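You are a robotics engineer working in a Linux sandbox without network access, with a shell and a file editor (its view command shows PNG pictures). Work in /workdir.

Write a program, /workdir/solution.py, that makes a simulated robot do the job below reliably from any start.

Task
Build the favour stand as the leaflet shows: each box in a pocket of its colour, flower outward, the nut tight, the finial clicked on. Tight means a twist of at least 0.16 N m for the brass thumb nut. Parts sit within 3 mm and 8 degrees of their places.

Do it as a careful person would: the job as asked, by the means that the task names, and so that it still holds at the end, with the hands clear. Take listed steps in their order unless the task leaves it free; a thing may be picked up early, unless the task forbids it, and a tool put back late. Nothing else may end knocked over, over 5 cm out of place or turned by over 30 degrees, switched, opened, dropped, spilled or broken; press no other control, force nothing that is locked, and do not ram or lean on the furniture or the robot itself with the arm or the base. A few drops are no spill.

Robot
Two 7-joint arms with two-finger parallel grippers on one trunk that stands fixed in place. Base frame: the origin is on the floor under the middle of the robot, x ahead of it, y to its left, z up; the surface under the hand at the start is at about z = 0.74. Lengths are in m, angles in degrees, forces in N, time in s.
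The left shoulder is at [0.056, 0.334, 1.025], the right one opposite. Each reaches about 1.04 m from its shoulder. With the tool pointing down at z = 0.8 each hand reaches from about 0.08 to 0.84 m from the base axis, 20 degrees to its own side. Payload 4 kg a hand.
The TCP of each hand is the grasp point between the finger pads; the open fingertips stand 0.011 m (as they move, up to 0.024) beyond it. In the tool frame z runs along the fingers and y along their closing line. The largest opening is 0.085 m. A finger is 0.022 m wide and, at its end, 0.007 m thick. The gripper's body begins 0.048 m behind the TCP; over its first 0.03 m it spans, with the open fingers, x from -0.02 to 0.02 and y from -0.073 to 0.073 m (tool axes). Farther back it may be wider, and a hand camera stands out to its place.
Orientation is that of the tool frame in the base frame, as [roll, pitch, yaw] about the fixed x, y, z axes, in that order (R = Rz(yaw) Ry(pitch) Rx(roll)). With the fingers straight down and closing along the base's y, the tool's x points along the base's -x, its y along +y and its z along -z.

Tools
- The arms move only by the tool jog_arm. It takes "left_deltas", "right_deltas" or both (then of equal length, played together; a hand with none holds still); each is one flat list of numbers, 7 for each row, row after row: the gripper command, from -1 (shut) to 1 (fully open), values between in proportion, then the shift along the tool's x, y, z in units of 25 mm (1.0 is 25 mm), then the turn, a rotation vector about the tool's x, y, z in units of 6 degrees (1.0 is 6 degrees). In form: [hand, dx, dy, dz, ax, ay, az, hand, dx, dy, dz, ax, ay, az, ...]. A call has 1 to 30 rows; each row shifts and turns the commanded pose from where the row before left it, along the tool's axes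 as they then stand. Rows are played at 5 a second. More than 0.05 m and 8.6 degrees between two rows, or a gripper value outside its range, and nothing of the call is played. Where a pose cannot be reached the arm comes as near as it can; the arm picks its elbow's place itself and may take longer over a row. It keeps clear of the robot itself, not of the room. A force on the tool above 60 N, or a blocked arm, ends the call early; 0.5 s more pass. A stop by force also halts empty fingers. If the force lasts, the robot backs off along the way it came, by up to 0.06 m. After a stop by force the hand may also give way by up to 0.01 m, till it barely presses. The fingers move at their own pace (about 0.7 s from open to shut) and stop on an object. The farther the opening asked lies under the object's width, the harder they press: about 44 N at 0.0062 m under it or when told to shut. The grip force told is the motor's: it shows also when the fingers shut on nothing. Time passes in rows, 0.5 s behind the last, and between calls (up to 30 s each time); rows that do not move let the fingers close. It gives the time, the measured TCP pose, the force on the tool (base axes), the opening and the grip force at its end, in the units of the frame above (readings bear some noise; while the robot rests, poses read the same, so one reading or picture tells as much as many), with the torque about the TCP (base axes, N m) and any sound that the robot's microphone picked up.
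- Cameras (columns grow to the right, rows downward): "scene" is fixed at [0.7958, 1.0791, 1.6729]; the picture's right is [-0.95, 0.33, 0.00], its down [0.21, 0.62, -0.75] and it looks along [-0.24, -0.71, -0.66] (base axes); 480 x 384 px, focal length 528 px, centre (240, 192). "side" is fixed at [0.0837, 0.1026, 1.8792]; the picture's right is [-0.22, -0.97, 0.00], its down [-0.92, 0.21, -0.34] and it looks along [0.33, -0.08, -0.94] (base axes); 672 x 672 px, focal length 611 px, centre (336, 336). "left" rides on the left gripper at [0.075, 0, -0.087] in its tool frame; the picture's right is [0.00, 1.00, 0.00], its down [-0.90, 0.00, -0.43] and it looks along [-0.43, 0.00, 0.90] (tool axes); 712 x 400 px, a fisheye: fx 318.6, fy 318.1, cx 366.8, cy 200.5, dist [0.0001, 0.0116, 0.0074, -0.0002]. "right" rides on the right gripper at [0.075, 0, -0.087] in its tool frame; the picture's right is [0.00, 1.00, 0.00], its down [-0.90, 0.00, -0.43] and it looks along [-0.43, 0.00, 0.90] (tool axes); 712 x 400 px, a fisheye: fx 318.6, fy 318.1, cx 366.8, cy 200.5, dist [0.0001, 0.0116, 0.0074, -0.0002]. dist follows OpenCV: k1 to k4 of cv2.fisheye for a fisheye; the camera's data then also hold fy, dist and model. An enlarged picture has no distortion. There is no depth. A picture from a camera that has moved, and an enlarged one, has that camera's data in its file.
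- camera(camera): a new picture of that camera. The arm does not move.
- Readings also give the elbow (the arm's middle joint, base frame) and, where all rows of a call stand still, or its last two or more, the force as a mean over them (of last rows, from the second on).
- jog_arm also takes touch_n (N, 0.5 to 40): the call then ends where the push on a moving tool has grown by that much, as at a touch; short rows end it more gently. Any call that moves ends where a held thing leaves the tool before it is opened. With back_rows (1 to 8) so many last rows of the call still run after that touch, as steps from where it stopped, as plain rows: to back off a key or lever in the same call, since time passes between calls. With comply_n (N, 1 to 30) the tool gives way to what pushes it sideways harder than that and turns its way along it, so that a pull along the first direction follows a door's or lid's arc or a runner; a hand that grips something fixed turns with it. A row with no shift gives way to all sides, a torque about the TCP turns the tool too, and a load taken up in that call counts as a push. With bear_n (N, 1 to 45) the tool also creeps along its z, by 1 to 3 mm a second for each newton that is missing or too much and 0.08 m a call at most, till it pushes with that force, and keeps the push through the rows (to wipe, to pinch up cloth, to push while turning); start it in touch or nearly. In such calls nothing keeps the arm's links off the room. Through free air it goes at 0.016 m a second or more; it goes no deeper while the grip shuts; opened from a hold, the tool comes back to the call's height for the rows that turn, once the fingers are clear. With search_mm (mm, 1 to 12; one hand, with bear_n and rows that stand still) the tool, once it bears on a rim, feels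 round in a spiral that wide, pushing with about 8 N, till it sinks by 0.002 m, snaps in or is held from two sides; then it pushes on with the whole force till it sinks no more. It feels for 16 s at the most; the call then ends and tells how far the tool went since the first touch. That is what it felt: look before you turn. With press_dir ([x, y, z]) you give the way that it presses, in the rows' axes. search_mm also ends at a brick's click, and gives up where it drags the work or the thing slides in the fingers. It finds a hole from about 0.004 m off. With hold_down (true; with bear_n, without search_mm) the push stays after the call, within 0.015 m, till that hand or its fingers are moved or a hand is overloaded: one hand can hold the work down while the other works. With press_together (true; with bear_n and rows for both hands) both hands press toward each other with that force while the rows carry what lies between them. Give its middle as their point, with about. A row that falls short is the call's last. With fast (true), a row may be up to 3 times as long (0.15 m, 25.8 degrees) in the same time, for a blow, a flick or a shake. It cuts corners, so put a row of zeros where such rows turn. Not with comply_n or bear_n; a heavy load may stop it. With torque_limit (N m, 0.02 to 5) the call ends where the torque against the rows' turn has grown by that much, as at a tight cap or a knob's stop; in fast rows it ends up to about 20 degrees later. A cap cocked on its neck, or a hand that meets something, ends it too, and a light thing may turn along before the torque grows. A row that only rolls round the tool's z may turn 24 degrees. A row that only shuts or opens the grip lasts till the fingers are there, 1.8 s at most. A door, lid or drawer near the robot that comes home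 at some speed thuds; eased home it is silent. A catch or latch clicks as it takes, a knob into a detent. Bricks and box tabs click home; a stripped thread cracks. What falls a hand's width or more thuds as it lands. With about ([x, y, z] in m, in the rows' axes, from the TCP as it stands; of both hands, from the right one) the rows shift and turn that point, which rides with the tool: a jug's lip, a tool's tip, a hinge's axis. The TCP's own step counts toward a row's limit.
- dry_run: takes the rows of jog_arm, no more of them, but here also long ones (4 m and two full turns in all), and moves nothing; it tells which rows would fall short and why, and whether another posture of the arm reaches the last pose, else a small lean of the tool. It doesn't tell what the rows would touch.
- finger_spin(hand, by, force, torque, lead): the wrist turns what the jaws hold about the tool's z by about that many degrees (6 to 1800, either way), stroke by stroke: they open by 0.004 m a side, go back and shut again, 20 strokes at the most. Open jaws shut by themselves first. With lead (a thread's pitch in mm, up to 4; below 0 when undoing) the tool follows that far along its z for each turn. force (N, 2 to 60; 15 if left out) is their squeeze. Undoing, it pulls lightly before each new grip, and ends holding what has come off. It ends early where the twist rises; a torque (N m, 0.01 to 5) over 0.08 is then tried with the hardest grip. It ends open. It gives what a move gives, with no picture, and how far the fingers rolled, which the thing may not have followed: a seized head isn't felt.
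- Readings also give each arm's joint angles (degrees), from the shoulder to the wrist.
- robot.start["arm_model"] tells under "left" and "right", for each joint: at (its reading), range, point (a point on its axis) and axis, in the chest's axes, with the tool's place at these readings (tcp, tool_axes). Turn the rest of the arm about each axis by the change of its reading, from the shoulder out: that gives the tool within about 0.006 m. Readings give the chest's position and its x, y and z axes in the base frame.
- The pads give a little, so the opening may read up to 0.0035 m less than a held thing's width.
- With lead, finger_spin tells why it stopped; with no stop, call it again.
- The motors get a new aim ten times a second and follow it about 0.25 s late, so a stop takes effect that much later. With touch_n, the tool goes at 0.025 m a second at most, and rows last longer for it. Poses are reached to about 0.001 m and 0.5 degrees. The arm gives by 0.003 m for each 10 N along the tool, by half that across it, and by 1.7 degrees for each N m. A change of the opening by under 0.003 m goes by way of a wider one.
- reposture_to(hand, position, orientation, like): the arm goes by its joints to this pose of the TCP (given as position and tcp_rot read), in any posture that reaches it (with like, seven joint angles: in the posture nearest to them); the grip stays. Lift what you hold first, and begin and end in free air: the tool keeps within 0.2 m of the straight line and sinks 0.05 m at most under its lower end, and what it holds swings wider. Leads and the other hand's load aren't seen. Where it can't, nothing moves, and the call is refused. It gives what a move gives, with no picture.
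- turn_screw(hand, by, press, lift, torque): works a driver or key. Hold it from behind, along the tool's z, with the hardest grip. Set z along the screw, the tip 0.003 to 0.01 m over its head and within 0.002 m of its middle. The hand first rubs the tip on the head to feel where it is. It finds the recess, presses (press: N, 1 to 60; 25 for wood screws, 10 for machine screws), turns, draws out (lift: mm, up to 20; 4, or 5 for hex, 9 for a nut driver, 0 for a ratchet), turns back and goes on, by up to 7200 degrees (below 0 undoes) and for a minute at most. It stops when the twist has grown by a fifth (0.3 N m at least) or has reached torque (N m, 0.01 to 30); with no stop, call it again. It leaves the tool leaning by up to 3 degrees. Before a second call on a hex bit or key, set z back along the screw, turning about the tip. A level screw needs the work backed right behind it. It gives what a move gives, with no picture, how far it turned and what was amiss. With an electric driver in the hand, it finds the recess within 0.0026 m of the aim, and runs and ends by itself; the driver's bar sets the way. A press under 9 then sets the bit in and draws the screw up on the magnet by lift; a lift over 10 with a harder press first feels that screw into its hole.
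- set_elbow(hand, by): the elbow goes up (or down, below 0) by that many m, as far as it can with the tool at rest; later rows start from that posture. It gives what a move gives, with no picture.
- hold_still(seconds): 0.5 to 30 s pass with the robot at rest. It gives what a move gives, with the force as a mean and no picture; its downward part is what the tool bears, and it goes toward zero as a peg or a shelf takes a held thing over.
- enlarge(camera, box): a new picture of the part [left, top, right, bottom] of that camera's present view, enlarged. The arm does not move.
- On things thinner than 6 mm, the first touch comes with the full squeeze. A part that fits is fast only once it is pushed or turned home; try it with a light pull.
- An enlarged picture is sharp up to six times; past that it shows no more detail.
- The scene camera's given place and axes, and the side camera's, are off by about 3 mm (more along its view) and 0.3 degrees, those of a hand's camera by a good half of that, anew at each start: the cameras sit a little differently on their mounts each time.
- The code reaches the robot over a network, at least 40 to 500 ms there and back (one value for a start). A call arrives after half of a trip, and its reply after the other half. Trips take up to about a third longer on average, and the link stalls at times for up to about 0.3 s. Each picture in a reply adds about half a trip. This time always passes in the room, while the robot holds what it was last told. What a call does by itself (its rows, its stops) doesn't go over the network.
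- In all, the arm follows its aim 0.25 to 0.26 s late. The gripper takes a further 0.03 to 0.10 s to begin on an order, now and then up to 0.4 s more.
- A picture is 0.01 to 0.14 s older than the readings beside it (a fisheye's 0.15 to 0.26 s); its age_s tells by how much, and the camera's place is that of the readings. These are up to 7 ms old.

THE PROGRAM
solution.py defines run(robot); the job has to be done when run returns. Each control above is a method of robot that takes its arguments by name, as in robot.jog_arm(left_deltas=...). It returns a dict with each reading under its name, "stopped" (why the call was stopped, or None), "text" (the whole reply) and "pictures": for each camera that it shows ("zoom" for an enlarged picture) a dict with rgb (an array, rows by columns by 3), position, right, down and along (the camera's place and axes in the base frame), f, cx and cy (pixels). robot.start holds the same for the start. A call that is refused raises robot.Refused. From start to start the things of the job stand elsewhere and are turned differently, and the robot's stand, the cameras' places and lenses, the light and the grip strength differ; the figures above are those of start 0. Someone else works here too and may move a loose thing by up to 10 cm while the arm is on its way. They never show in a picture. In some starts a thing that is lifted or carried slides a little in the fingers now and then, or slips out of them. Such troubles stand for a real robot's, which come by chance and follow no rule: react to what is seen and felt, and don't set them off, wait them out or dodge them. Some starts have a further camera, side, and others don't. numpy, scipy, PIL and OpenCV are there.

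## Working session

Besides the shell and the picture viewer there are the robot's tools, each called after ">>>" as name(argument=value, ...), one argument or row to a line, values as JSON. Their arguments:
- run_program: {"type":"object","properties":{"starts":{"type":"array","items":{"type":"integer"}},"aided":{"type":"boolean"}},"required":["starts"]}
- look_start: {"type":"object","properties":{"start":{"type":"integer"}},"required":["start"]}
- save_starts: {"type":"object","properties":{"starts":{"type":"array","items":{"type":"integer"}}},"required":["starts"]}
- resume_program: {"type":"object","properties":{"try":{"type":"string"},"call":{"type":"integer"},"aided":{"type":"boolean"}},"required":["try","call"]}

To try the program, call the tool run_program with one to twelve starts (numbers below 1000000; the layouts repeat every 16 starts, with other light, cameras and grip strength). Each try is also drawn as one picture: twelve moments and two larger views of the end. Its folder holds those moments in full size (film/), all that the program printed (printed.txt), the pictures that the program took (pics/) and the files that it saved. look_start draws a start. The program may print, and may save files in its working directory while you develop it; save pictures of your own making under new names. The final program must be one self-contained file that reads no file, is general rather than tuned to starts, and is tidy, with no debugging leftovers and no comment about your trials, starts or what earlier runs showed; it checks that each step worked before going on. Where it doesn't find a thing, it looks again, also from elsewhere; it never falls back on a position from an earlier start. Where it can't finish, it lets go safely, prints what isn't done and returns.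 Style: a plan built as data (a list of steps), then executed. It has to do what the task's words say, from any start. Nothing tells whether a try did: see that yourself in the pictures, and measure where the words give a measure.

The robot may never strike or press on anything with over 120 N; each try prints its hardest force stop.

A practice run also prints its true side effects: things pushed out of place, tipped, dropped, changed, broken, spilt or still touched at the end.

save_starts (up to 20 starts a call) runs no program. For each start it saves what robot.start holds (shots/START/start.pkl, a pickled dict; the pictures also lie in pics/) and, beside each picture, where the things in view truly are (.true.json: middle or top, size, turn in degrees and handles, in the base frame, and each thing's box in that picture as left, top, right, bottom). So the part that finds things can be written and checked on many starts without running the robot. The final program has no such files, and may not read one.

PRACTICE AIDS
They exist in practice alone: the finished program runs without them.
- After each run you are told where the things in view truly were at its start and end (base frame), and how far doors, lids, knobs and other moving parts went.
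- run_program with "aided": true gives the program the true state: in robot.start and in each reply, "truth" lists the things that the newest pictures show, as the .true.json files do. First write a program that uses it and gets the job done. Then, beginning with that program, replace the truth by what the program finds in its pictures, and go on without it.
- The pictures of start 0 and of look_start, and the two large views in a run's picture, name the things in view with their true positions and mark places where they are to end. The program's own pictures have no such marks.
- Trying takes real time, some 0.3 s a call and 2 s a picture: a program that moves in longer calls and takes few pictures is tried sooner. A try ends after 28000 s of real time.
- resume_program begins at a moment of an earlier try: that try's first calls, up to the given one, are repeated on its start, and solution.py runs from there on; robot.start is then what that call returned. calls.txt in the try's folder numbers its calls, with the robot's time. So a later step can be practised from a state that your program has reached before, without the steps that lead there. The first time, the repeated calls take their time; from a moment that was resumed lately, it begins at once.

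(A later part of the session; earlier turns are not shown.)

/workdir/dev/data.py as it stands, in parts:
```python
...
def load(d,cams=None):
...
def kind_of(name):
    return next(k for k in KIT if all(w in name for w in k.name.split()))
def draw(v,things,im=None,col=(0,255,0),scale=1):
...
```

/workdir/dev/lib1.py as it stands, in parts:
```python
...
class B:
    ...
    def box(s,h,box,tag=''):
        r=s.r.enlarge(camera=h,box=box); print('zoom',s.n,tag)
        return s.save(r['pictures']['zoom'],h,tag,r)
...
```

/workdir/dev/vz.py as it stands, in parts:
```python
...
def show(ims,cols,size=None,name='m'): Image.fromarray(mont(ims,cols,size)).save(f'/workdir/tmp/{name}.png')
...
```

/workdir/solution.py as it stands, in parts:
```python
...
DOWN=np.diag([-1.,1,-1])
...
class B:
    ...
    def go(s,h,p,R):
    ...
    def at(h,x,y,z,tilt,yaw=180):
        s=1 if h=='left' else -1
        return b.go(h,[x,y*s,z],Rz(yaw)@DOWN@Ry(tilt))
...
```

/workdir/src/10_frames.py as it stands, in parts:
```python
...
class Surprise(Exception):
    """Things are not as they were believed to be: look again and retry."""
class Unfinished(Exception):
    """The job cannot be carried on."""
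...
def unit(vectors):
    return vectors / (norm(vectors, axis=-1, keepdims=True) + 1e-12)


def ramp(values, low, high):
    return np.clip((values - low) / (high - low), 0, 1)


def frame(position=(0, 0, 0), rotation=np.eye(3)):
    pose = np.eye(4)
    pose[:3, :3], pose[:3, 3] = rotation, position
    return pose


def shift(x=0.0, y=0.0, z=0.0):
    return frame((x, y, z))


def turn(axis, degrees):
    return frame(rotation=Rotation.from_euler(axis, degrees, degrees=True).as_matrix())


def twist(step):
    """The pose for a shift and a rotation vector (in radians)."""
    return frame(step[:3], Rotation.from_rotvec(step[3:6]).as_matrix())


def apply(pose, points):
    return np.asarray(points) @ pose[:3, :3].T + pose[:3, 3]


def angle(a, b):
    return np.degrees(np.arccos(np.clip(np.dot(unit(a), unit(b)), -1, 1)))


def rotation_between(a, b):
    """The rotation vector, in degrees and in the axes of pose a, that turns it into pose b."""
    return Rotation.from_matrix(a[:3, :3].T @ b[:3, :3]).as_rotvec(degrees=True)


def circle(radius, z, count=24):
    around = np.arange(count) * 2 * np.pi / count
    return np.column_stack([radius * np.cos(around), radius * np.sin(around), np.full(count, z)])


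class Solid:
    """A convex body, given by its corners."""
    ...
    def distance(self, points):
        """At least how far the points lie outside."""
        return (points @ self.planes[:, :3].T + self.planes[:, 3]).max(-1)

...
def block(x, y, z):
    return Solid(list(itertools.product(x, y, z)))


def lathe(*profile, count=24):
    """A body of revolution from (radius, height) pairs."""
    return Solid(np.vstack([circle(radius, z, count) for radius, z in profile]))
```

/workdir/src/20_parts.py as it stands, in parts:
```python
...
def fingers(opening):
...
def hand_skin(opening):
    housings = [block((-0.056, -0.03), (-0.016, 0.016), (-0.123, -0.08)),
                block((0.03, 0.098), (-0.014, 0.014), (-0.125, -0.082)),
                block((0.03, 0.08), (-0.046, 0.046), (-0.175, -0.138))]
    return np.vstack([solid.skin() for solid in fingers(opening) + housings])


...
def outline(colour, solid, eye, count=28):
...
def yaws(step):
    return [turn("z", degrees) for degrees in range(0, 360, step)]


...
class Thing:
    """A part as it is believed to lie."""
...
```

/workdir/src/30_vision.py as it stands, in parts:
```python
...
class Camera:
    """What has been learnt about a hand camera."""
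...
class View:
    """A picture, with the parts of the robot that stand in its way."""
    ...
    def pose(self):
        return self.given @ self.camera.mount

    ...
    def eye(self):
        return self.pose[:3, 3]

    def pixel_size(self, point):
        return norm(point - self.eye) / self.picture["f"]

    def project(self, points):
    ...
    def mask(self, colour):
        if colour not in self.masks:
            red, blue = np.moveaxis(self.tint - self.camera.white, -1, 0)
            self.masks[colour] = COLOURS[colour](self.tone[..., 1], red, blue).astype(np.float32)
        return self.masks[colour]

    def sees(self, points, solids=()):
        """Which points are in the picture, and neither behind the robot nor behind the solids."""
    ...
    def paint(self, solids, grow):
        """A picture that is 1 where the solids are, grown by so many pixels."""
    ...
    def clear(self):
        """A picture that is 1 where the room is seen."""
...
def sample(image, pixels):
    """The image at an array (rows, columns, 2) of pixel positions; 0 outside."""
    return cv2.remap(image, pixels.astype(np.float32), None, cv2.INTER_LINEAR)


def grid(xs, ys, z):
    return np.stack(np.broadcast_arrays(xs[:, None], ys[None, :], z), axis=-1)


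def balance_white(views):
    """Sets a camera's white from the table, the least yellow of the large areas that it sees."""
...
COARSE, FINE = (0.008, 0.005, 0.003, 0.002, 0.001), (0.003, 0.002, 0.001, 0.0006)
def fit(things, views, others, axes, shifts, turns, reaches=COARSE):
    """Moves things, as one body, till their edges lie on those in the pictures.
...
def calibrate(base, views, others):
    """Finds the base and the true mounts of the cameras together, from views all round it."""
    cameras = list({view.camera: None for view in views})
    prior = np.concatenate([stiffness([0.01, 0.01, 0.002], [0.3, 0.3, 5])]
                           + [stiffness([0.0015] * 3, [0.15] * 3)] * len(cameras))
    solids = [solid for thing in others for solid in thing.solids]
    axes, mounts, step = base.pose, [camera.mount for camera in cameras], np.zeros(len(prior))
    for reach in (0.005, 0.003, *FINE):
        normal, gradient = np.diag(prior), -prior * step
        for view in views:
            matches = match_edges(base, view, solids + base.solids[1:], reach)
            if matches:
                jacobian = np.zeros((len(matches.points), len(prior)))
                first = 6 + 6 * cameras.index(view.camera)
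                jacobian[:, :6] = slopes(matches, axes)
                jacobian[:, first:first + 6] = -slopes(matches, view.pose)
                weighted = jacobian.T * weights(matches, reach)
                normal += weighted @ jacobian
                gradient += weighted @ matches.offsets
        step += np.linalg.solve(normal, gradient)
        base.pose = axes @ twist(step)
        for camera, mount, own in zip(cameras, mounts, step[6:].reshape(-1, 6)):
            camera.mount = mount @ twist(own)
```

```bash
cd /workdir; sed -i 's/stiffness(\[0.01, 0.01, 0.002\], \[0.3, 0.3, 5\])/stiffness([0.01, 0.01, 0.0005], [0.05, 0.05, 5])/' src/30_vision.py; cat > tmp/a.py <<'E'
exec(open('dev/data.py').read())
ims=[]
for d in ['010_start1','010_start6','010_start9','010_start11']:
  for off in (0,0.5):
    V,T,cams=load(d)
    for v in V:
        if v.tag!='base': v.picture['cx']+=off; v.picture['cy']+=off
    for h in cams: balance_white([v for v in V if v.hand==h and v.tag!='base'])
    t=[t for t in T if 'base' in t['name']][0]
    b=Thing(BASE,shift(t['centre'][0],t['centre'][1],0.748)@turn('z',t['yaw']))
    calibrate(b,V,[]); print(off,b.pose[:3,3],b.pose[:3,2],t['centre'],end=' ')
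    for h in cams: print(h,(cams[h].mount[:3,3]*1e3).round(1),rotation_between(np.eye(4),cams[h].mount).round(2),end=' ')
    print(); E={'base':[],'w':[]}
    for v in V:
        f=fit([b],[v],[],b.pose,[0.005,0.005,0.0001],[0.01,0.01,5],FINE)
        if f.count>30: E['base' if v.tag=='base' else 'w'].append(norm((f.motion@b.pose)[:2,3]-b.pose[:2,3])*1e3)
    print('   ',{k:np.round(e,2) for k,e in E.items()})
  v=V[4]; ims+=[v.picture['rgb'],(np.dstack([v.mask('wood'),v.mask('brass'),v.mask('board')*0.5])*255*v.clear[...,None]).astype(np.uint8)]
show(ims,2)
E
python tmp/a.py
```

```text
0 [ 0.4146 -0.0606  0.7476] [-0.0003 -0.0001  1.    ] [0.415, -0.06, 0.838] left [-0.4 -0.8  2.6] [ 0.23 -0.15 -0.26] right [ 0.4  1.9 -0.6] [ 0.1  -0.07 -0.22] 
    {'base': array([0.31, 0.08, 0.13, 0.06, 0.11, 0.17]), 'w': array([0.31, 0.49, 0.14, 0.41, 0.38, 0.32, 0.95, 0.96, 0.33, 1.04])}
0.5 [ 0.4146 -0.0606  0.7485] [-0.0001  0.0002  1.    ] [0.415, -0.06, 0.838] left [-1.2 -0.8  1.7] [ 0.17 -0.02 -0.24] right [-0.4  1.8 -1.5] [ 0.    0.06 -0.21] 
    {'base': array([0.27, 0.14, 0.19, 0.08, 0.1 , 0.18]), 'w': array([0.82, 0.36, 0.28, 0.87, 0.43, 0.7 , 1.49, 0.67, 0.66, 1.26])}
0 [0.6142 0.0406 0.7483] [-0.0003 -0.001   1.    ] [0.615, 0.04, 0.838] left [-0.2 -0.6  1.3] [ 0.    0.01 -0.31] right [-1.1 -1.9 -2.8] [-0.01  0.08  0.03] 
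    {'base': array([0.28, 0.28, 0.22, 0.17, 0.16, 0.1 ]), 'w': array([0.22, 0.12, 0.27, 0.39, 0.11, 0.54, 0.32, 0.3 ])}
0.5 [0.6141 0.0406 0.7486] [-0.0002 -0.0004  1.    ] [0.615, 0.04, 0.838] left [-1.  -1.1  0.8] [-0.1   0.16 -0.34] right [-1.9 -2.6 -3.3] [-0.14  0.22 -0.03] 
    {'base': array([0.27, 0.26, 0.3 , 0.22, 0.15, 0.1 ]), 'w': array([0.44, 0.56, 0.08, 1.41, 0.2 , 1.01, 1.  , 0.8 ])}
0 [ 0.4158 -0.0092  0.7479] [-0.0002 -0.0005  1.    ] [0.415, -0.01, 0.838] left [-0.   2.1 -2.1] [-0.04 -0.02  0.19] right [-0.9  0.  -0.5] [-0.05 -0.04 -0.14] 
    {'base': array([0.31, 0.1 , 0.29, 0.37, 0.25, 0.19]), 'w': array([0.53, 0.27, 0.19, 0.17, 0.22, 0.67, 0.35, 0.49, 0.62, 0.11])}
0.5 [ 0.4158 -0.0092  0.7487] [-0.  0.  1.] [0.415, -0.01, 0.838] left [-0.9  1.6 -3. ] [-0.19  0.13  0.22] right [-1.7 -0.3 -1.2] [-0.16  0.09 -0.15] 
    {'base': array([0.33, 0.14, 0.24, 0.45, 0.23, 0.17]), 'w': array([0.82, 1.01, 0.46, 0.53, 0.27, 1.12, 0.84, 0.65, 1.12, 0.65])}
0 [ 0.5861 -0.1584  0.7477] [ 0.0002 -0.0001  1.    ] [0.587, -0.158, 0.838] left [ 2.  -0.8 -0.9] [ 0.15 -0.11 -0.06] right [ 1.4  0.  -1.1] [0.07 0.01 0.04] 
    {'base': array([0.15, 0.28, 0.17, 0.06, 0.04, 0.01]), 'w': array([0.43, 0.08, 0.15, 1.15, 0.33, 0.31, 0.45, 0.59])}
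0.5 [ 0.586  -0.1583  0.7479] [0.0004 0.0002 1.    ] [0.587, -0.158, 0.838] left [ 1.3 -1.1 -1.2] [ 0.08 -0.01 -0.06] right [ 0.6 -0.9 -1.5] [-0.1   0.15  0.02] 
    {'base': array([0.18, 0.21, 0.28, 0.04, 0.09, 0.03]), 'w': array([1.11, 0.78, 0.6 , 1.66, 0.82, 0.76, 1.23, 0.16])}
```

View /workdir/tmp/m.png

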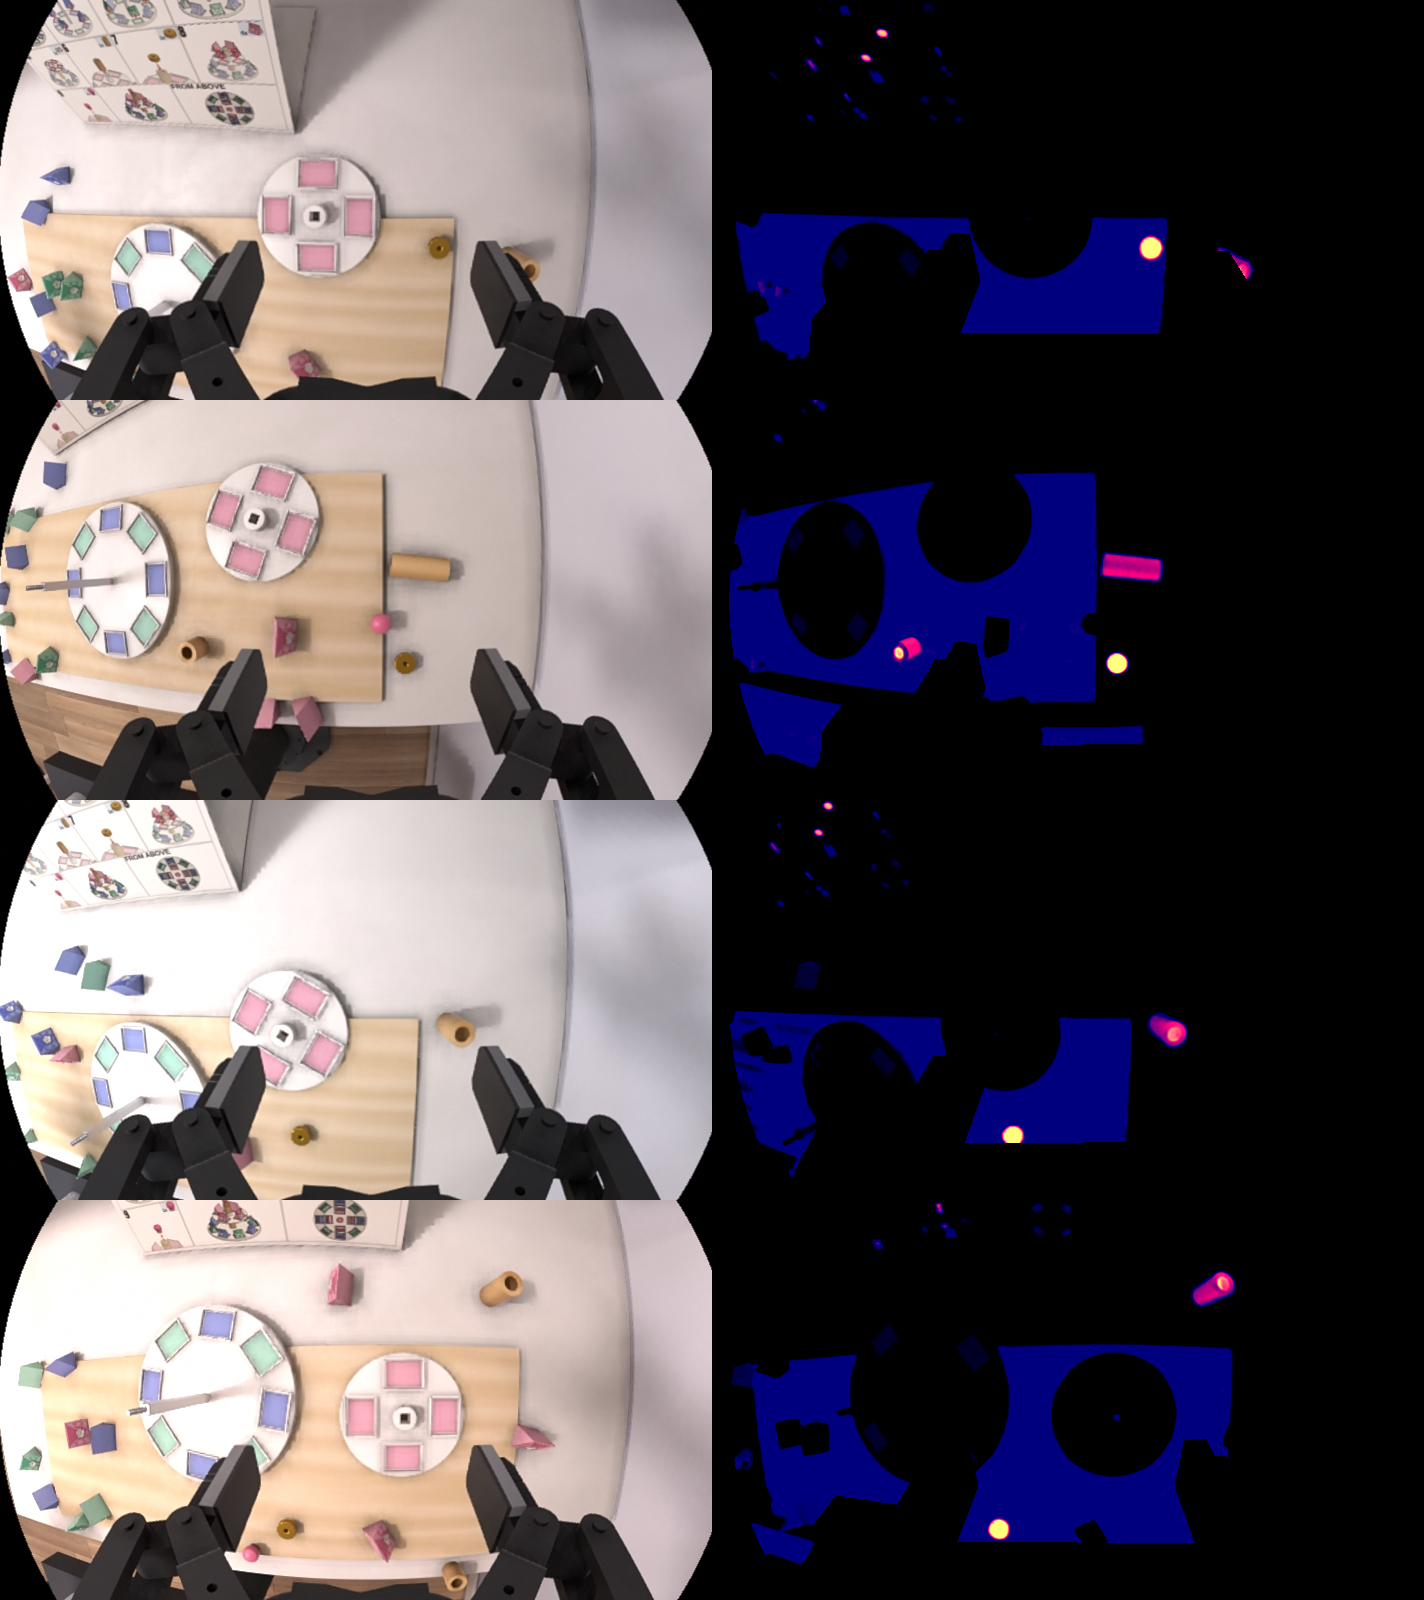

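```bash
cd /workdir/src; cat > 35_finding.py <<'E'
# ---------------------------------------------------------------------------- finding things

CELL = 0.004
XS, YS = np.arange(0.12, 1.0, CELL), np.arange(-0.9, 0.8, CELL)
LEAFLET_LEAN = 0.555  # how far the leaflet leans back for its height


def evidence(view, colour, known):
    """For each pixel: how much it has the colour (-1 to 1), and whether it counts at all.

    Pixels that known things explain, or may hide, do not count.
    """
    alike = [solid.at(thing.pose) for thing in known
             for own, solid in thing.kind.patches if own == colour]
    tall = [solid for thing in known if not isinstance(thing.kind, Plate) for solid in thing.solids]
    mask = view.mask(colour)
    counts = view.clear * (1 - view.paint(alike, 2)) * (1 - view.paint(tall, 1) * (mask < 0.5))
    return np.dstack([(2 * mask - 1) * counts, counts]).astype(np.float32)


def plan_view(views, images, z):
    """The evidence of all views together, on a level plane."""
    points = grid(XS, YS, z)
    total = sum(sample(image, view.project(points)) for view, image in zip(views, images))
    return total[..., 0] / (total[..., 1] + 0.5)


def stencil(polygons, radius):
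    """Polygons drawn around the middle of a square of cells."""
    middle = int(radius / CELL) + 1
    image = np.zeros((2 * middle + 1,) * 2, np.float32)
    for corners in polygons:
        cells = np.round((corners[:, 1::-1] / CELL + middle) * 16).astype(np.int32)
        cv2.fillConvexPoly(image, cv2.convexHull(cells), 1.0, shift=4)
    return image


def best_place(responses):
    """The position and yaw at which a dict of plan views, one for each yaw, is highest."""
    yaw = max(responses, key=lambda key: responses[key].max())
    row, column = np.unravel_index(responses[yaw].argmax(), responses[yaw].shape)
    return shift(XS[row], YS[column]) @ turn("z", yaw)


def correlate(image, kernel):
    return cv2.filter2D(image, -1, kernel, borderType=cv2.BORDER_CONSTANT)


def find_board(views):
    """The middle of the board: a pale wooden rectangle with white all round it."""
    seen = plan_view(views, [evidence(view, "board", []) for view in views], BOARD_TOP)
    inner, edge, outer = (stencil([block(*np.outer(BOARD_HALF + grow, (-1, 1)), (0, 1)).corners], 0.48)
                          for grow in (-0.025, 0, 0.025))
    return best_place({0: correlate(seen, 2 * edge - inner - outer)})[:3, 3]


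def find_leaflet(views):
    """The pose of the leaflet's lower edge: the leaning plane on which the views' print agrees."""
    prints = []
    for view in views:
        light = view.tone[..., 1]
        detail = cv2.GaussianBlur(light, (0, 0), 1.5) - cv2.GaussianBlur(light, (0, 0), 5)
        prints.append(np.tanh(12 * detail) * cv2.erode(view.clear, np.ones((15, 15))))
    agreement = 0
    for height in np.arange(0.03, 0.2, 0.008):
        points = grid(XS + LEAFLET_LEAN * height, YS, TABLE_TOP + height)
        seen = np.array([sample(image, view.project(points)) for view, image in zip(views, prints)])
        agreement += seen.sum(0) ** 2 - (seen ** 2).sum(0)
    edge = block((-0.002, 0.002), (-0.21, 0.21), (0, 1))
    return best_place({yaw: correlate(agreement, stencil([edge.at(turn("z", yaw)).corners], 0.22))
                       for yaw in range(-40, 41, 2)})


def refit(thing, views, others, shifts, turns, reaches=COARSE):
    """A copy of the thing, fitted to the views, and how well they support it."""
    result = fit([thing], views, others, frame(thing.middle), shifts, turns, reaches)
    return Thing(thing.kind, result.motion @ thing.pose), result.support * (result.count >= 10)


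def find_plate(kind, views, known, heights):
    images = {colour: [evidence(view, colour, known) for view in views] for colour, _ in kind.patches}
    found = []
    for z in heights:
        seen = {colour: plan_view(views, images[colour], z + kind.floor) + 1 for colour in images}
        responses = dict.fromkeys(range(0, 90, 5), 0)
        for yaw, colour in itertools.product(responses, seen):
            pockets = stencil([solid.at(turn("z", yaw)).corners
                               for own, solid in kind.patches if own == colour], 0.13)
            responses[yaw] += correlate(seen[colour], pockets - cv2.blur(pockets, (9, 9)))
        guess = Thing(kind, shift(z=z) @ best_place(responses))
        tilt = 0.05 if kind is BASE else 6
        found.append(refit(guess, views, known, (0.006, 0.006, tilt / 1000 + 0.0005), (tilt, tilt, 5)))
    plate, agreed = max(found, key=lambda pair: pair[1])
    return plate if agreed > 0.7 else None


@lru_cache(maxsize=None)
def attitudes(kind, tumbled):
    """The ways a kind may be turned, about its middle: as it rests, or any way at all."""
    leans = kind.rests
    if tumbled:
        sides = yaws(360 if kind.is_round else 45)
        leans = [turn("y", lean) @ side for lean in (30, 60, 90, 120, 150) for side in sides]
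    return [yaw @ lean @ frame(-kind.middle) for lean in leans
            for yaw in yaws(360 if kind.is_round and lean[2, 2] > 0.99 else 15)]


def guesses(kinds, centre, views, images, tumbled):
    """The poses near a point at which the kinds' silhouettes cover the most of their colour."""
    span = np.arange(-0.016, 0.017, 0.002)
    places = centre + np.array(list(itertools.product(span, span, 1.5 * span)))
    windows = []
    for view, image in zip(views, images):
        middle, pixel = view.project(centre), view.pixel_size(centre)
        half = int(0.08 / pixel)
        window = sample(image, middle + np.indices((2 * half + 1,) * 2).T - half)
        if window[half - 10:half + 11, half - 10:half + 11, 1].mean() > 0.4:
            windows.append((pixel, view, window[..., 0].copy(), view.project(places) - middle, half))
    windows = sorted(windows, key=lambda entry: entry[0])[:6]
    scored = []
    for kind in kinds:
        for attitude in attitudes(kind, tumbled):
            cover = np.zeros(len(places), np.float32)
            for pixel, view, window, moves, half in windows:
                reach = int(1.3 * kind.radius / pixel) + 1
                shape = np.zeros((2 * reach + 1,) * 2, np.float32)
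                for solid in kind.solids:
                    corners = view.project(np.vstack([centre, centre + apply(attitude, solid.corners)]))
                    corners = np.round((corners[1:] - corners[0] + reach) * 16).astype(np.int32)
                    cv2.fillConvexPoly(shape, cv2.convexHull(corners), 1.0, shift=4)
                response = cv2.matchTemplate(window, shape, cv2.TM_CCORR)
                cover += sample(response, moves[None] + half - reach)[0] * pixel
            scored.append((cover.max(), Thing(kind, frame(places[cover.argmax()]) @ attitude)))
    return [thing for cover, thing in sorted(scored, key=lambda pair: -pair[0]) if cover > 0]


def colour_share(thing, views, others):
    """How much of what is seen of a thing has its colour; None if too little is seen."""
    solids = [solid for other in others for solid in other.solids]
    shares = []
    for view in views:
        solid = thing.kind.solids[-1].at(thing.pose)
        points = solid.centre + 0.7 * outline("", solid, view.eye).outward
        points = points[view.sees(points, solids)]
        if len(points):
            shares += list(sample(view.mask(thing.kind.colour), view.project(points)[None])[0])
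    return np.mean(shares) if len(shares) >= 10 else None


def face_flower(box, views, others):
    """Turns a box's pose about if the views show its flower on the other slope."""
    solids = [solid for other in others for solid in other.solids]
    score = 0
    for sign, face in ((1, box.pose @ Box.flower), (-1, box.pose @ turn("z", 180) @ Box.flower)):
        points = apply(face, np.vstack([circle(0.004, 0.002, 8), circle(0.014, 0, 8)]))
        for view in views:
            facing = unit(view.eye - face[:3, 3]) @ face[:3, 2]
            if facing > 0.15 and view.sees(points[:8], solids).all():
                colours = norm(sample(view.tint, view.project(points)[None])[0] - view.camera.white, axis=1)
                paleness = 1 - colours[:8].mean() / np.median(colours[8:])
                score += sign * np.clip(paleness - 0.3, -0.3, 0.3) * (facing / view.pixel_size(face[:3, 3])) ** 2
    if score < 0:
        box.pose = box.pose @ turn("z", 180)
    return score >= 0


def settle(thing, agreed, views, others):
    """The thing laid flat on the table or the board, if the views agree as well with that."""
    kind, up = thing.kind, thing.pose[2, :3]
    ups = [flip[:3, :3] @ rest[2, :3] for rest in kind.rests[:1] for flip in kind.flips]
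    resting = min(ups, key=lambda other: angle(up, other))
    if angle(up, resting) > 20:
        return thing, agreed
    level = Rotation.align_vectors([0, 0, 1], thing.pose[:3, :3] @ resting)[0].as_matrix()
    pose = frame(thing.middle, level @ thing.pose[:3, :3]) @ frame(-kind.middle)
    lowest = apply(pose, kind.skin)[:, 2].min()
    for top in sorted((TABLE_TOP, BOARD_TOP), key=lambda z: abs(z - lowest))[:1]:
        if abs(top - lowest) < 0.004:
            flat = refit(Thing(kind, shift(z=top - lowest) @ pose), views, others,
                         (0.004, 0.004, 0.0002), (0.05, 0.05, 8), FINE)
            if flat[1] > agreed - 0.04:
                return flat
    return thing, agreed


def identify(kinds, centre, views, images, known):
    """The loose thing of one of the kinds that lies at a point, and how sure that is."""
    best, agreed = None, 0
    for tumbled in (False, True):
        tried = []
        for guess in guesses(kinds, centre, views, images, tumbled)[:12]:
            corners = guess.solids[0].corners
            if len(tried) < 4 and all(other.distance(corners).max() > 0.005 for other in tried):
                tried.append(guess.solids[0])
                thing, score = refit(guess, views, known, [0.006] * 3, [15] * 3)
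                if score > agreed + 0.02:
                    best, agreed = thing, score
        if best is None or agreed > 0.85:
            break
    if best is None or (colour_share(best, views, known) or 0) < 0.45:
        return None, 0
    return settle(best, agreed, views, known)


def find_loose(wanted, views, known, area):
    """Looks for parts of one colour; wanted tells how many of each kind are to be found."""
    colour, found = next(iter(wanted)).colour, []
    heights = (0.748, 0.76, 0.775, 0.79, 0.81, 0.835, 0.86)
    images = [evidence(view, colour, known) for view in views]
    votes = np.dstack([cv2.GaussianBlur(plan_view(views, images, z), (0, 0), 1.8) for z in heights])
    peaks = np.argwhere((votes == maximum_filter(votes, (9, 9, 5))) & (votes > 0))
    for row, column, level in sorted(peaks, key=lambda peak: -votes[tuple(peak)])[:14]:
        centre = np.array([XS[row], YS[column], max(heights[level], 0.76)])
        if area.distance(centre) > 0 or any(norm(centre - thing.middle) < 0.025 for thing, _ in found):
            continue
        others = known + [thing for thing, _ in found]
        thing, agreed = identify(list(wanted), centre, views, images, others)
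        if agreed > 0.6 and all(norm(thing.middle - other.middle) > 0.018 for other in others):
            found.append((thing, agreed))
            images = [evidence(view, colour, others + [thing]) for view in views]
    found.sort(key=lambda pair: -pair[1])
    return [thing for kind, count in wanted.items()
            for thing in [thing for thing, _ in found if thing.kind is kind][:count]]


def find_parts(views, known, area):
    """All loose parts of the kit that are not among the known things."""
    things = list(known)
    if not any(thing.kind is TIER for thing in things):
        things += filter(None, [find_plate(TIER, views, things, (BOARD_TOP - 0.003, 0.77, 0.8, 0.835))])
    for colour in ("brass", "blue", "mint", "pink", "wood"):
        wanted = {kind: count - sum(thing.kind is kind for thing in things)
                  for kind, count in KIT.items() if kind.colour == colour}
        wanted = {kind: count for kind, count in wanted.items() if count}
        if wanted:
            things += find_loose(wanted, views, things, area)
    for thing in things[len(known):]:
        if isinstance(thing.kind, Box):
            face_flower(thing, views, [other for other in things if other is not thing])
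    return things[len(known):]


E
cat >> ../dev/data.py <<'E'
def compare(things,T,quiet=False):
    out=[]; used=set()
    for t in T:
        k=kind_of(t['name']); c=np.array(t['centre'])
        m=min([x for x in things if x.kind is k],key=lambda x:norm(x.middle-c),default=None)
        if m is None or norm(m.middle-c)>0.02: out.append(f'MISS {k.name} {c}'); continue
        used.add(id(m)); tilt=angle(m.pose[:3,2],[0,0,1]); e=(m.middle-c)*1e3; s=''
        if not isinstance(k,(Box,Plate)): tilt=min(tilt,180-tilt)
        if isinstance(k,Box): dy=(np.degrees(np.arctan2(m.pose[1,1],m.pose[0,1]))-t['yaw']+180)%360-180
        elif isinstance(k,Plate): dy=(np.degrees(np.arctan2(m.pose[1,0],m.pose[0,0]))-t['yaw']+45)%90-45
        else: dy=0
        lim=6 if t['tilt'] else 2.5
        if norm(e)>lim or abs(dy)>(8 if t['tilt'] else 4) or abs(tilt-t['tilt'])>4: out.append(f"{k.name}{c[:2]} e{e.round(1)} dyaw{dy:.0f} tilt{tilt:.0f}/{t['tilt']}")
    for x in things:
        if id(x) not in used: out.append(f"{x.kind.name} {x.middle.round(4)} t{angle(x.pose[:3,2],[0,0,1]):.0f}")
    return out
E
cat > ../tmp/a.py <<'E'
exec(open('dev/data.py').read())
ims=[]
for d in ['010_start1','010_start6','010_start9','010_start11']:
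    V,T,cams=load(d); W=[v for v in V if v.tag!='base']
    for h in cams: balance_white([v for v in W if v.hand==h])
    t0=time.time(); c=find_board(W); L=find_leaflet(W); t1=time.time()
    b=find_plate(BASE,W,[],[BOARD_TOP]); calibrate(b,V,[]); t2=time.time()
    area=block((c[0]-0.21,c[0]+0.5),(c[1]-0.69,c[1]+0.69),(0,2))
    th=[b]+find_parts(W,[b],area); t3=time.time()
    print(d,c,L[:2,3],np.degrees(np.arctan2(L[1,0],L[0,0])),'t %.1f %.1f %.1f'%(t1-t0,t2-t1,t3-t2)); print('  '+'\n  '.join(compare(th,T)))
    v=W[5]; im=draw(v,th)
    for P in (apply(L,[[0,y,0.74] for y in np.linspace(-.21,.21,20)]+[[LEAFLET_LEAN*h,y,0.74+h] for y in(-.21,.21) for h in np.linspace(0,.265,10)]),):
        for p in v.project(P): cv2.circle(im,tuple(p.clip(-9,999).astype(int)),2,(255,0,255),-1)
    ims.append(im)
show(ims,2)
E
cd ..; python tmp/a.py
```

```text
Traceback (most recent call last):
  File "/workdir/tmp/a.py", line 7, in <module>
    b=find_plate(BASE,W,[],[BOARD_TOP]); calibrate(b,V,[]); t2=time.time()
                                         ~~~~~~~~~^^^^^^^^
  File "/workdir/src/30_vision.py", line 237, in calibrate
    axes, mounts, step = base.pose, [camera.mount for camera in cameras], np.zeros(len(prior))
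                         ^^^^^^^^^
AttributeError: 'NoneType' object has no attribute 'pose'
```

```bash
cd /workdir; ls src; cat > tmp/b.py <<'E'
exec(open('dev/data.py').read())
V,T,cams=load('010_start1'); W=[v for v in V if v.tag!='base']
for h in cams: balance_white([v for v in W if v.hand==h])
print(find_board(W))
ims=[]
for c in ('blue','mint','board'):
    s=plan_view(W,[evidence(v,c,[]) for v in W],0.762); ims.append(np.dstack([((s+1)*127).clip(0,255).astype(np.uint8)]*3))
_r=refit
def refit(g,*a):
    r=_r(g,*a); print(g.pose[:3,3],g.pose[:2,0],r[0].pose[:3,3],r[1]); return r
find_plate(BASE,W,[],[BOARD_TOP])
show(ims,3)
E
python tmp/b.py
```

```text
10_frames.py
20_parts.py
30_vision.py
35_finding.py
[ 0.392 -0.064  0.   ]
[ 0.412 -0.064  0.748] [1. 0.] [ 0.4153 -0.0609  0.7479] 0.6760918776418194
```

View /workdir/tmp/m.png

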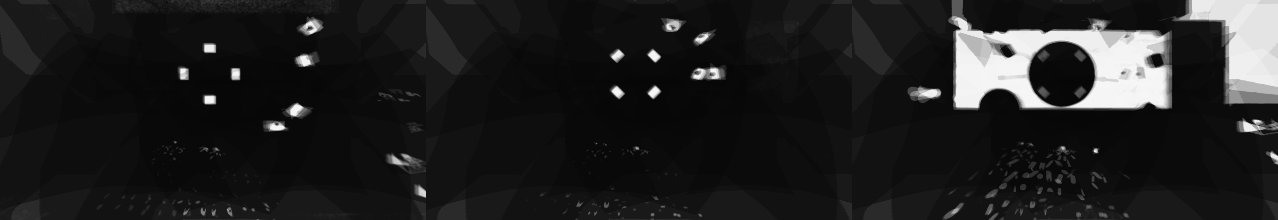

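```bash
cd /workdir; sed -i 's/return plate if agreed > 0.7 else None/return plate if agreed > (0.3 if kind is BASE else 0.65) else None/' src/35_finding.py; python tmp/a.py
```

```text
010_start1 [ 0.392 -0.064  0.   ] [0.164 0.012] 0.0 t 1.3 0.9 12.0
  nut [ 0.5158 -0.4769  0.7559] t46
  finial [ 0.2384 -0.3003  0.7632] t0
010_start6 [0.592 0.04  0.   ] [0.172 0.   ] 0.0 t 1.4 0.9 14.2
  long pillar[ 0.625 -0.447] e[ 0.1 -0.1 -1.4] dyaw0 tilt86/90
  nut [ 0.4932 -0.4307  0.7485] t59
  finial [ 0.5524 -0.3961  0.7634] t0
010_start9 [ 0.396 -0.008  0.   ] [0.176 0.08 ] 0.0 t 1.2 0.8 14.9
  MISS long pillar [ 0.547 -0.491  0.777]
  nut [ 0.3816 -0.2834  0.7552] t52
  finial [0.2239 0.0619 0.7552] t0
010_start11 [ 0.492 -0.16   0.   ] [0.172 0.008] 0.0 t 1.4 0.9 13.0
  nut [ 0.391  -0.2654  0.7543] t0
  finial [ 0.3462 -0.2045  0.7634] t0
```

```bash
cd /workdir; cat > tmp/b.py <<'E'
exec(open('dev/data.py').read())
_r=refit
def refit(g,*a):
    r=_r(g,*a); print('   ',g.kind.name,g.middle.round(3),round(angle(g.pose[:3,2],[0,0,1])),'->',r[0].middle.round(4),round(angle(r[0].pose[:3,2],[0,0,1])),round(r[1],2)); return r
ims=[]
for d,want in [('010_start1',{NUT:1}),('010_start9',{PILLAR:1,COLLAR:1})]:
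    V,T,cams=load(d); W=[v for v in V if v.tag!='base']
    for h in cams: balance_white([v for v in W if v.hand==h])
    c=find_board(W); b=find_plate(BASE,W,[],[BOARD_TOP]); calibrate(b,V,[])
    area=block((c[0]-0.21,c[0]+0.5),(c[1]-0.69,c[1]+0.69),(0,2))
    th=find_loose(want,W,[b],area)
    P=th[0].middle if NUT in want else np.array([0.547,-0.491,0.777])
    for v in W:
        if v.sees(P[None])[0]:
            p=v.project(P)*4; im=draw(v,th,scale=4); ims.append(cv2.getRectSubPix(im,(260,260),tuple(p)))
show(ims,6)
E
python tmp/b.py
```

```text
    base [ 0.412 -0.064  0.838] 0 -> [ 0.4153 -0.0609  0.8381] 0 0.68
    nut [ 0.516 -0.476  0.757] 90 -> [ 0.5158 -0.4769  0.7559] 46 1.0
    nut [ 0.516 -0.476  0.757] 90 -> [ 0.5157 -0.4768  0.7561] 49 1.0
    nut [ 0.516 -0.476  0.757] 90 -> [ 0.5155 -0.477   0.7557] 48 0.98
    nut [ 0.516 -0.476  0.757] 90 -> [ 0.5157 -0.4766  0.7563] 51 1.0
    base [ 0.416 -0.008  0.838] 0 -> [ 0.4165 -0.0091  0.8364] 0 0.84
    short collar [ 0.382 -0.282  0.769] 0 -> [ 0.3817 -0.2811  0.7678] 10 0.44
    short collar [ 0.376 -0.282  0.757] 90 -> [ 0.3752 -0.2833  0.7559] 99 0.41
    short collar [ 0.376 -0.284  0.757] 90 -> [ 0.3757 -0.2847  0.7548] 87 0.52
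    short collar [ 0.376 -0.286  0.757] 90 -> [ 0.3754 -0.2855  0.7553] 93 0.48
    short collar [ 0.38  -0.278  0.766] 30 -> [ 0.3812 -0.2783  0.7662] 29 0.5
    short collar [ 0.378 -0.278  0.766] 30 -> [ 0.3794 -0.2765  0.7679] 31 0.44
    short collar [ 0.382 -0.28   0.763] 30 -> [ 0.3834 -0.2765  0.767 ] 34 0.44
    short collar [ 0.38  -0.278  0.763] 60 -> [ 0.381  -0.276   0.7626] 43 0.48
    short collar [ 0.21  -0.394  0.76 ] 0 -> [ 0.2111 -0.3944  0.759 ] 5 0.84
    short collar [ 0.212 -0.392  0.76 ] 90 -> [ 0.2115 -0.3939  0.7584] 95 0.51
    short collar [ 0.212 -0.394  0.76 ] 90 -> [ 0.2106 -0.395   0.7579] 101 0.55
    short collar [ 0.212 -0.392  0.763] 90 -> [ 0.2115 -0.392   0.7609] 111 0.51
    short collar [ 0.21  -0.398  0.754] 30 -> [ 0.2116 -0.3948  0.759 ] 5 0.88
    short collar [ 0.212 -0.396  0.757] 30 -> [ 0.2117 -0.3945  0.7593] 5 0.87
    short collar [ 0.21  -0.396  0.754] 30 -> [ 0.2116 -0.3945  0.7592] 5 0.86
    short collar [ 0.21  -0.394  0.757] 30 -> [ 0.211  -0.3945  0.7589] 5 0.83
    short collar [ 0.212 -0.395  0.76 ] 0 -> [ 0.2119 -0.3938  0.7599] 0 0.9
    short collar [ 0.548 -0.488  0.789] 0 -> [ 0.548  -0.4907  0.7918] 1 0.83
    short collar [ 0.546 -0.486  0.792] 90 -> [ 0.547  -0.4878  0.7919] 100 0.3
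    short collar [ 0.548 -0.486  0.792] 90 -> [ 0.5476 -0.4889  0.7922] 100 0.35
    short collar [ 0.55  -0.486  0.792] 90 -> [ 0.5496 -0.4867  0.7936] 94 0.26
    short collar [ 0.548 -0.492  0.789] 30 -> [ 0.5478 -0.4915  0.7916] 3 0.81
    short collar [ 0.548 -0.492  0.786] 60 -> [ 0.5469 -0.4867  0.791 ] 60 0.32
    short collar [ 0.548 -0.496  0.786] 30 -> [ 0.5481 -0.4914  0.7915] 2 0.83
    short collar [ 0.548 -0.486  0.792] 30 -> [ 0.5492 -0.4907  0.7917] 5 0.85
```

View /workdir/tmp/m.png

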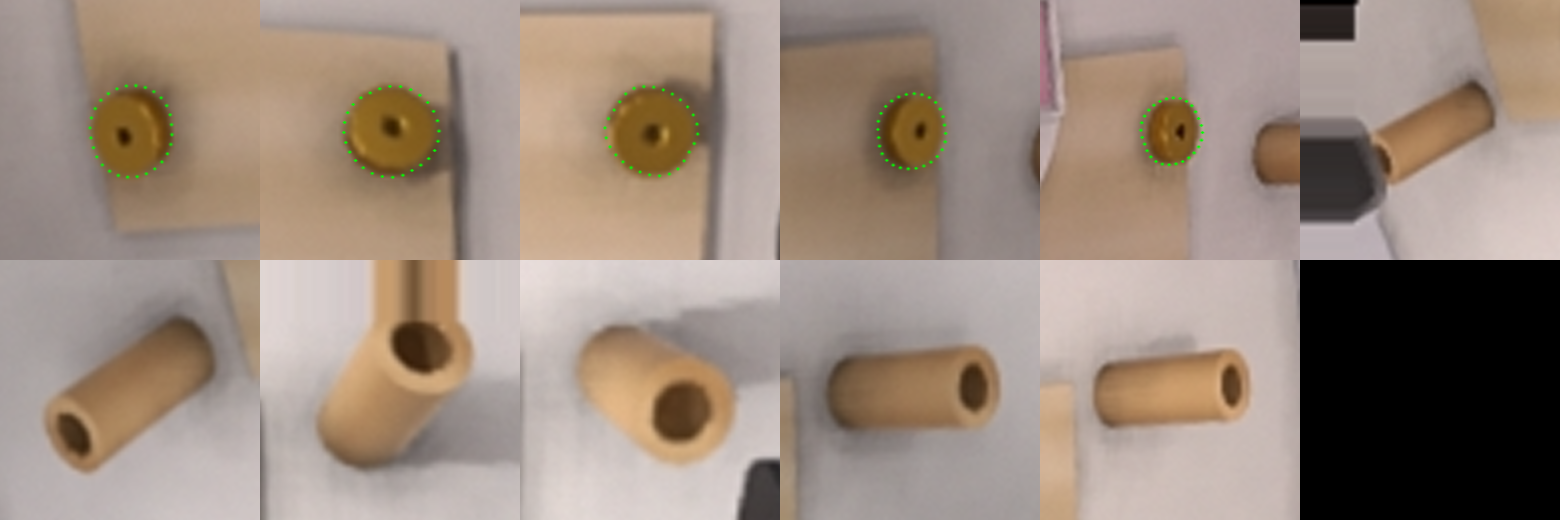

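```bash
cd /workdir/src; cat > 40_arm.py <<'E'
# ---------------------------------------------------------------------------- the arms

UPPER_ARM, FOREARM, HAND = 0.4207, 0.3144, 0.3095
LIMB_RADIUS = 0.052
JOINT_SIGNS = {"left": np.array([-1, 1, 1, 1, 1, 1, 1]), "right": np.array([1, 1, -1, 1, -1, 1, -1])}
SWIVELS = np.arange(-45, 46, 15)  # of the elbow, about the line from the shoulder to the wrist


def ball_joint(rotations):
    """Both sets of z, y, z angles that give the rotations."""
    first = np.degrees(np.column_stack([np.arctan2(rotations[:, 1, 2], rotations[:, 0, 2]),
                                        np.arccos(rotations[:, 2, 2].clip(-1, 1)),
                                        np.arctan2(rotations[:, 2, 1], -rotations[:, 2, 0])]))
    return first, first * [1, -1, 1] + [180, 0, 180]


class Link:
    """The robot, with its latest readings."""

    def __init__(self, robot):
        self.robot, self.readings = robot, dict(robot.start)

    def call(self, control, **arguments):
        reply = getattr(self.robot, control)(**arguments)
        self.readings.update(reply)
        return reply


class Arm:
    def __init__(self, link, name):
        self.link, self.name, self.side = link, name, 1 if name == "left" else -1
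        start, model = link.readings, link.readings["arm_model"][name]
        chest = frame(start["chest position"], np.transpose(start["chest axes"]))
        self.zero, self.limits = np.array(model["at"]), np.array(model["range"])
        self.pivots, self.axes = apply(chest, model["point"]), unit(model["axis"] @ chest[:3, :3].T)
        self.tool = chest @ frame(model["tcp"], np.transpose(model["tool_axes"]))
        self.shoulder = np.append(self.pivots[0, :2], self.pivots[1, 2])
        self.opening = min(self.read("gripper_width"), OPEN)
        self.load, self.hold = None, None  # the thing in the hand, and its pose in the tool's frame
        self.parked = False
        self.camera = Camera()
        self.first_view = self.view(start["pictures"][name])
        self.lens = inv(self.pose) @ self.first_view.given

    # -- state

    def read(self, name):
        return self.link.readings[f"{self.name}_{name}"]

    @property
    def pose(self):
        rotation = Rotation.from_euler("xyz", self.read("tcp_rot"), degrees=True)
        return frame(self.read("position"), rotation.as_matrix())

    @property
    def joints(self):
        return np.array(self.read("joint angles"))

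    @property
    def width(self):
        return round(min(self.read("gripper_width"), OPEN), 3)

    @property
    def gripping(self):
        return self.read("gripper_force") > 2.5

    @property
    def skin(self):
        """Points on the hand and its load, in the tool's frame."""
        load = [apply(self.hold, self.load.kind.skin)] if self.load else []
        return np.vstack([hand_skin(self.width)] + load)

    @property
    def solids(self):
        """The room that it takes up."""
        pose = self.pose
        bends = [self.shoulder, self.read("elbow"), apply(pose, (0, 0, -HAND)), apply(pose, (0, 0, -0.1))]
        ball = LIMB_RADIUS * unit(np.array([c for c in itertools.product((-1, 0, 1), repeat=3) if any(c)]))
        limbs = [Solid(np.vstack([a + ball, b + ball])) for a, b in zip(bends, bends[1:])]
        return limbs + [Solid(apply(pose, self.skin))]

    # -- kinematics

    def forward(self, joints):
        """The tool's poses and the elbow's places for rows of joint angles."""
        chain = [np.eye(4)]
        for pivot, axis, change in zip(self.pivots, self.axes, (np.array(joints) - self.zero).T):
            step = np.tile(np.eye(4), (len(change), 1, 1))
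            step[:, :3, :3] = Rotation.from_rotvec(np.outer(change, axis), degrees=True).as_matrix()
            step[:, :3, 3] = pivot - step[:, :3, :3] @ pivot
            chain.append(chain[-1] @ step)
        return chain[-1] @ self.tool, (chain[3] @ [*self.pivots[3], 1])[:, :3]

    def postures(self, pose):
        """Joint angles that about reach a pose, with their elbows and how awkward they are."""
        span = apply(pose, (0, 0, -HAND)) - self.shoulder
        length, along = norm(span), unit(span)
        if not 0.26 < length < 0.726:
            return None
        up = unit([0, 0, 1] - along[2] * along)
        ahead = (UPPER_ARM ** 2 + length ** 2 - FOREARM ** 2) / (2 * length)
        swivels = np.radians(SWIVELS)[:, None]
        out = np.cos(swivels) * up + np.sin(swivels) * np.cross(up, along) * self.side
        elbows = ahead * along + np.sqrt(UPPER_ARM ** 2 - ahead ** 2) * out
        upper, lower = unit(elbows), unit(span - elbows)
        hinge = unit(np.cross(upper, lower))
        upper_axes, lower_axes = (np.stack([np.cross(hinge, limb), hinge, limb], axis=2)
                                  for limb in (upper, lower))
        bend = np.full((len(SWIVELS), 1), angle(upper[0], lower[0]))
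        wrists = ball_joint(lower_axes.transpose(0, 2, 1) @ pose[:3, :3] * [-1, -1, 1])
        joints = np.vstack([np.hstack([shoulder, bend, wrist])
                            for shoulder in ball_joint(upper_axes) for wrist in wrists])
        joints = ((joints + 180) % 360 - 180) * JOINT_SIGNS[self.name]
        slack = np.minimum(joints - self.limits[:, 0], self.limits[:, 1] - joints)
        cost = (np.tile(SWIVELS, 4) / 20) ** 2 + 6 * ramp(length, 0.68, 0.726) ** 2
        cost += 8 * (ramp(-slack, -18, -4) ** 2).sum(1) + 10 * ramp(-abs(joints[:, 5]), -30, -10) ** 2
        cost += 3 * ramp(abs(joints[:, [2, 4]]), 80, 140).sum(1)
        cost[(slack.min(1) < 4) | (abs(joints[:, 5]) < 10)] = np.inf
        return joints, np.tile(elbows, (4, 1)) + self.shoulder, cost

    def exact(self, joints, pose):
        """The joint angles next to the given ones that reach the pose exactly."""
        for _ in range(4):
            poses = self.forward(joints + np.vstack([np.zeros(7), np.eye(7) * 0.1]))[0]
            errors = np.array([[*(pose[:3, 3] - near[:3, 3]) * 200, *rotation_between(near, pose)]
                               for near in poses])
            slope = (errors[0] - errors[1:]) / 0.1
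            joints = joints + slope @ np.linalg.solve(slope.T @ slope + 1e-3 * np.eye(6), errors[0])
        return joints.clip(self.limits[:, 0] + 1, self.limits[:, 1] - 1)

    def limbs(self, poses, elbows):
        """The middles of balls of LIMB_RADIUS that fill the arm."""
        wrists, palms = (np.broadcast_to(poses[..., :3, 3] - back * poses[..., :3, 2], elbows.shape)
                         for back in (HAND, 0.13))
        return np.concatenate([np.linspace(0.6 * self.shoulder + 0.4 * elbows, elbows, 6, axis=1),
                               np.linspace(elbows, wrists, 7, axis=1),
                               np.linspace(wrists, palms, 5, axis=1)], axis=1)

    # -- motion

    def act(self, control, **arguments):
        """Runs a control, and notices if the load has gone."""
        self.parked = False
        reply = self.link.call(control, **arguments)
        if self.load:
            self.load.pose = self.pose @ self.hold
            if not self.gripping:
                name, self.load = self.load.kind.name, None
                raise Surprise(f"the {name} has left the fingers")
        return reply

    def jog(self, rows, **guard):
        """Plays rows of a shift and a turn in the tool's axes; gives the last reply."""
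        command = float(np.clip(2 * self.opening / OPEN - 1, -1, 1))
        rows = np.array(rows) / [0.025, 0.025, 0.025, 6, 6, 6]
        for first in range(0, len(rows), 30):
            deltas = [float(value) for row in rows[first:first + 30] for value in (command, *row)]
            reply = self.act("jog_arm", **{f"{self.name}_deltas": deltas}, **guard)
            if reply["stopped"]:
                break
        return reply

    def glide(self, pose, slow=0.0, **guard):
        """Moves in a straight line, over the last part of it slowly; gives the last reply."""
        start = self.pose
        move, spin = pose[:3, 3] - start[:3, 3], rotation_between(start, pose)
        length = max(norm(move), 1e-6)
        slow = min(slow, length)
        quick = int(np.ceil(max((length - slow) / 0.02, norm(spin) / 5 * (slow < length))))
        shares = np.append(np.linspace(0, 1 - slow / length, quick + 1),
                           np.linspace(1 - slow / length, 1, int(np.ceil(slow / 0.002)) + 1)[1:])
        rows = []
        for done, more in zip(shares, np.diff(shares)):
            axes = start[:3, :3] @ Rotation.from_rotvec(spin * done, degrees=True).as_matrix()
            rows.append([*(move @ axes) * more, *spin * more])
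        return self.jog(rows + [np.zeros(6)], **guard)

    def grip(self, opening):
        self.opening = opening
        self.jog(np.zeros((1, 6)))

    def swing(self, joints, pose=None):
        """Goes straight in joint space, in parts that the robot is sure to accept."""
        path = np.linspace(self.joints, joints, 9)
        poses = self.forward(path)[0]
        places = poses[:, :3, 3]
        bulge = norm(places - np.linspace(places[0], places[-1], 9), axis=1).max()
        if bulge > 0.12 or places[:, 2].min() < places[[0, -1], 2].min() - 0.03:
            self.swing(path[4])
            self.swing(joints, pose)
            return
        pose = poses[-1] if pose is None else pose
        orientation = Rotation.from_matrix(pose[:3, :3]).as_euler("xyz", degrees=True)
        try:
            stopped = self.act("reposture_to", hand=self.name, position=pose[:3, 3].tolist(),
                               orientation=orientation.tolist(), like=joints.tolist())["stopped"]
        except self.link.robot.Refused:
            stopped = any(self.glide(on)["stopped"] for on in (*poses[1:-1], pose))
        if stopped or norm(self.pose[:3, 3] - pose[:3, 3]) > 0.01:
            raise Surprise(f"the {self.name} arm was stopped on its way")

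    # -- pictures

    def view(self, picture):
        return View(picture, self.camera, [solid.at(self.pose) for solid in fingers(self.width)])

    def look(self, centre=None, radius=None):
        """A new picture: the whole view, or enlarged round a point."""
        if centre is None:
            return self.view(self.link.call("camera", camera=self.name)["pictures"][self.name])
        wide = self.first_view
        seen_at_first = apply(wide.pose @ inv(self.pose @ self.lens), centre)
        half = min(radius / wide.pixel_size(seen_at_first), wide.size[1] / 2 - 1)
        middle = wide.project(seen_at_first).clip(half, wide.size - half)
        box = np.append(middle - half, middle + half).clip(0, np.tile(wide.size, 2)).tolist()
        return self.view(self.link.call("enlarge", camera=self.name, box=box)["pictures"]["zoom"])


E
cat > 50_planning.py <<'E'
# ---------------------------------------------------------------------------- planning

BACK_OFF = shift(z=-0.06)  # along the tool, before a grasp and after letting go
Reach = namedtuple("Reach", "cost pose joints")


def gaps(points, solids, within=0.04):
    """For sets of points (sets, points, 3): how far each set keeps from each solid, up to a limit."""
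    middles = (points.min(1) + points.max(1)) / 2
    radii = norm(points - middles[:, None], axis=2).max(1)
    found = np.full((len(points), len(solids)), within)
    for index, solid in enumerate(solids):
        near = solid.distance(middles) < radii + within
        if near.any():
            found[near, index] = solid.distance(points[near]).min(1).clip(max=within)
    return found


def placed(poses, points):
    return points @ poses[:, :3, :3].transpose(0, 2, 1) + poses[:, None, :3, 3]


def crowding(room, least, ample):
    """The cost of having only so much room to each solid."""
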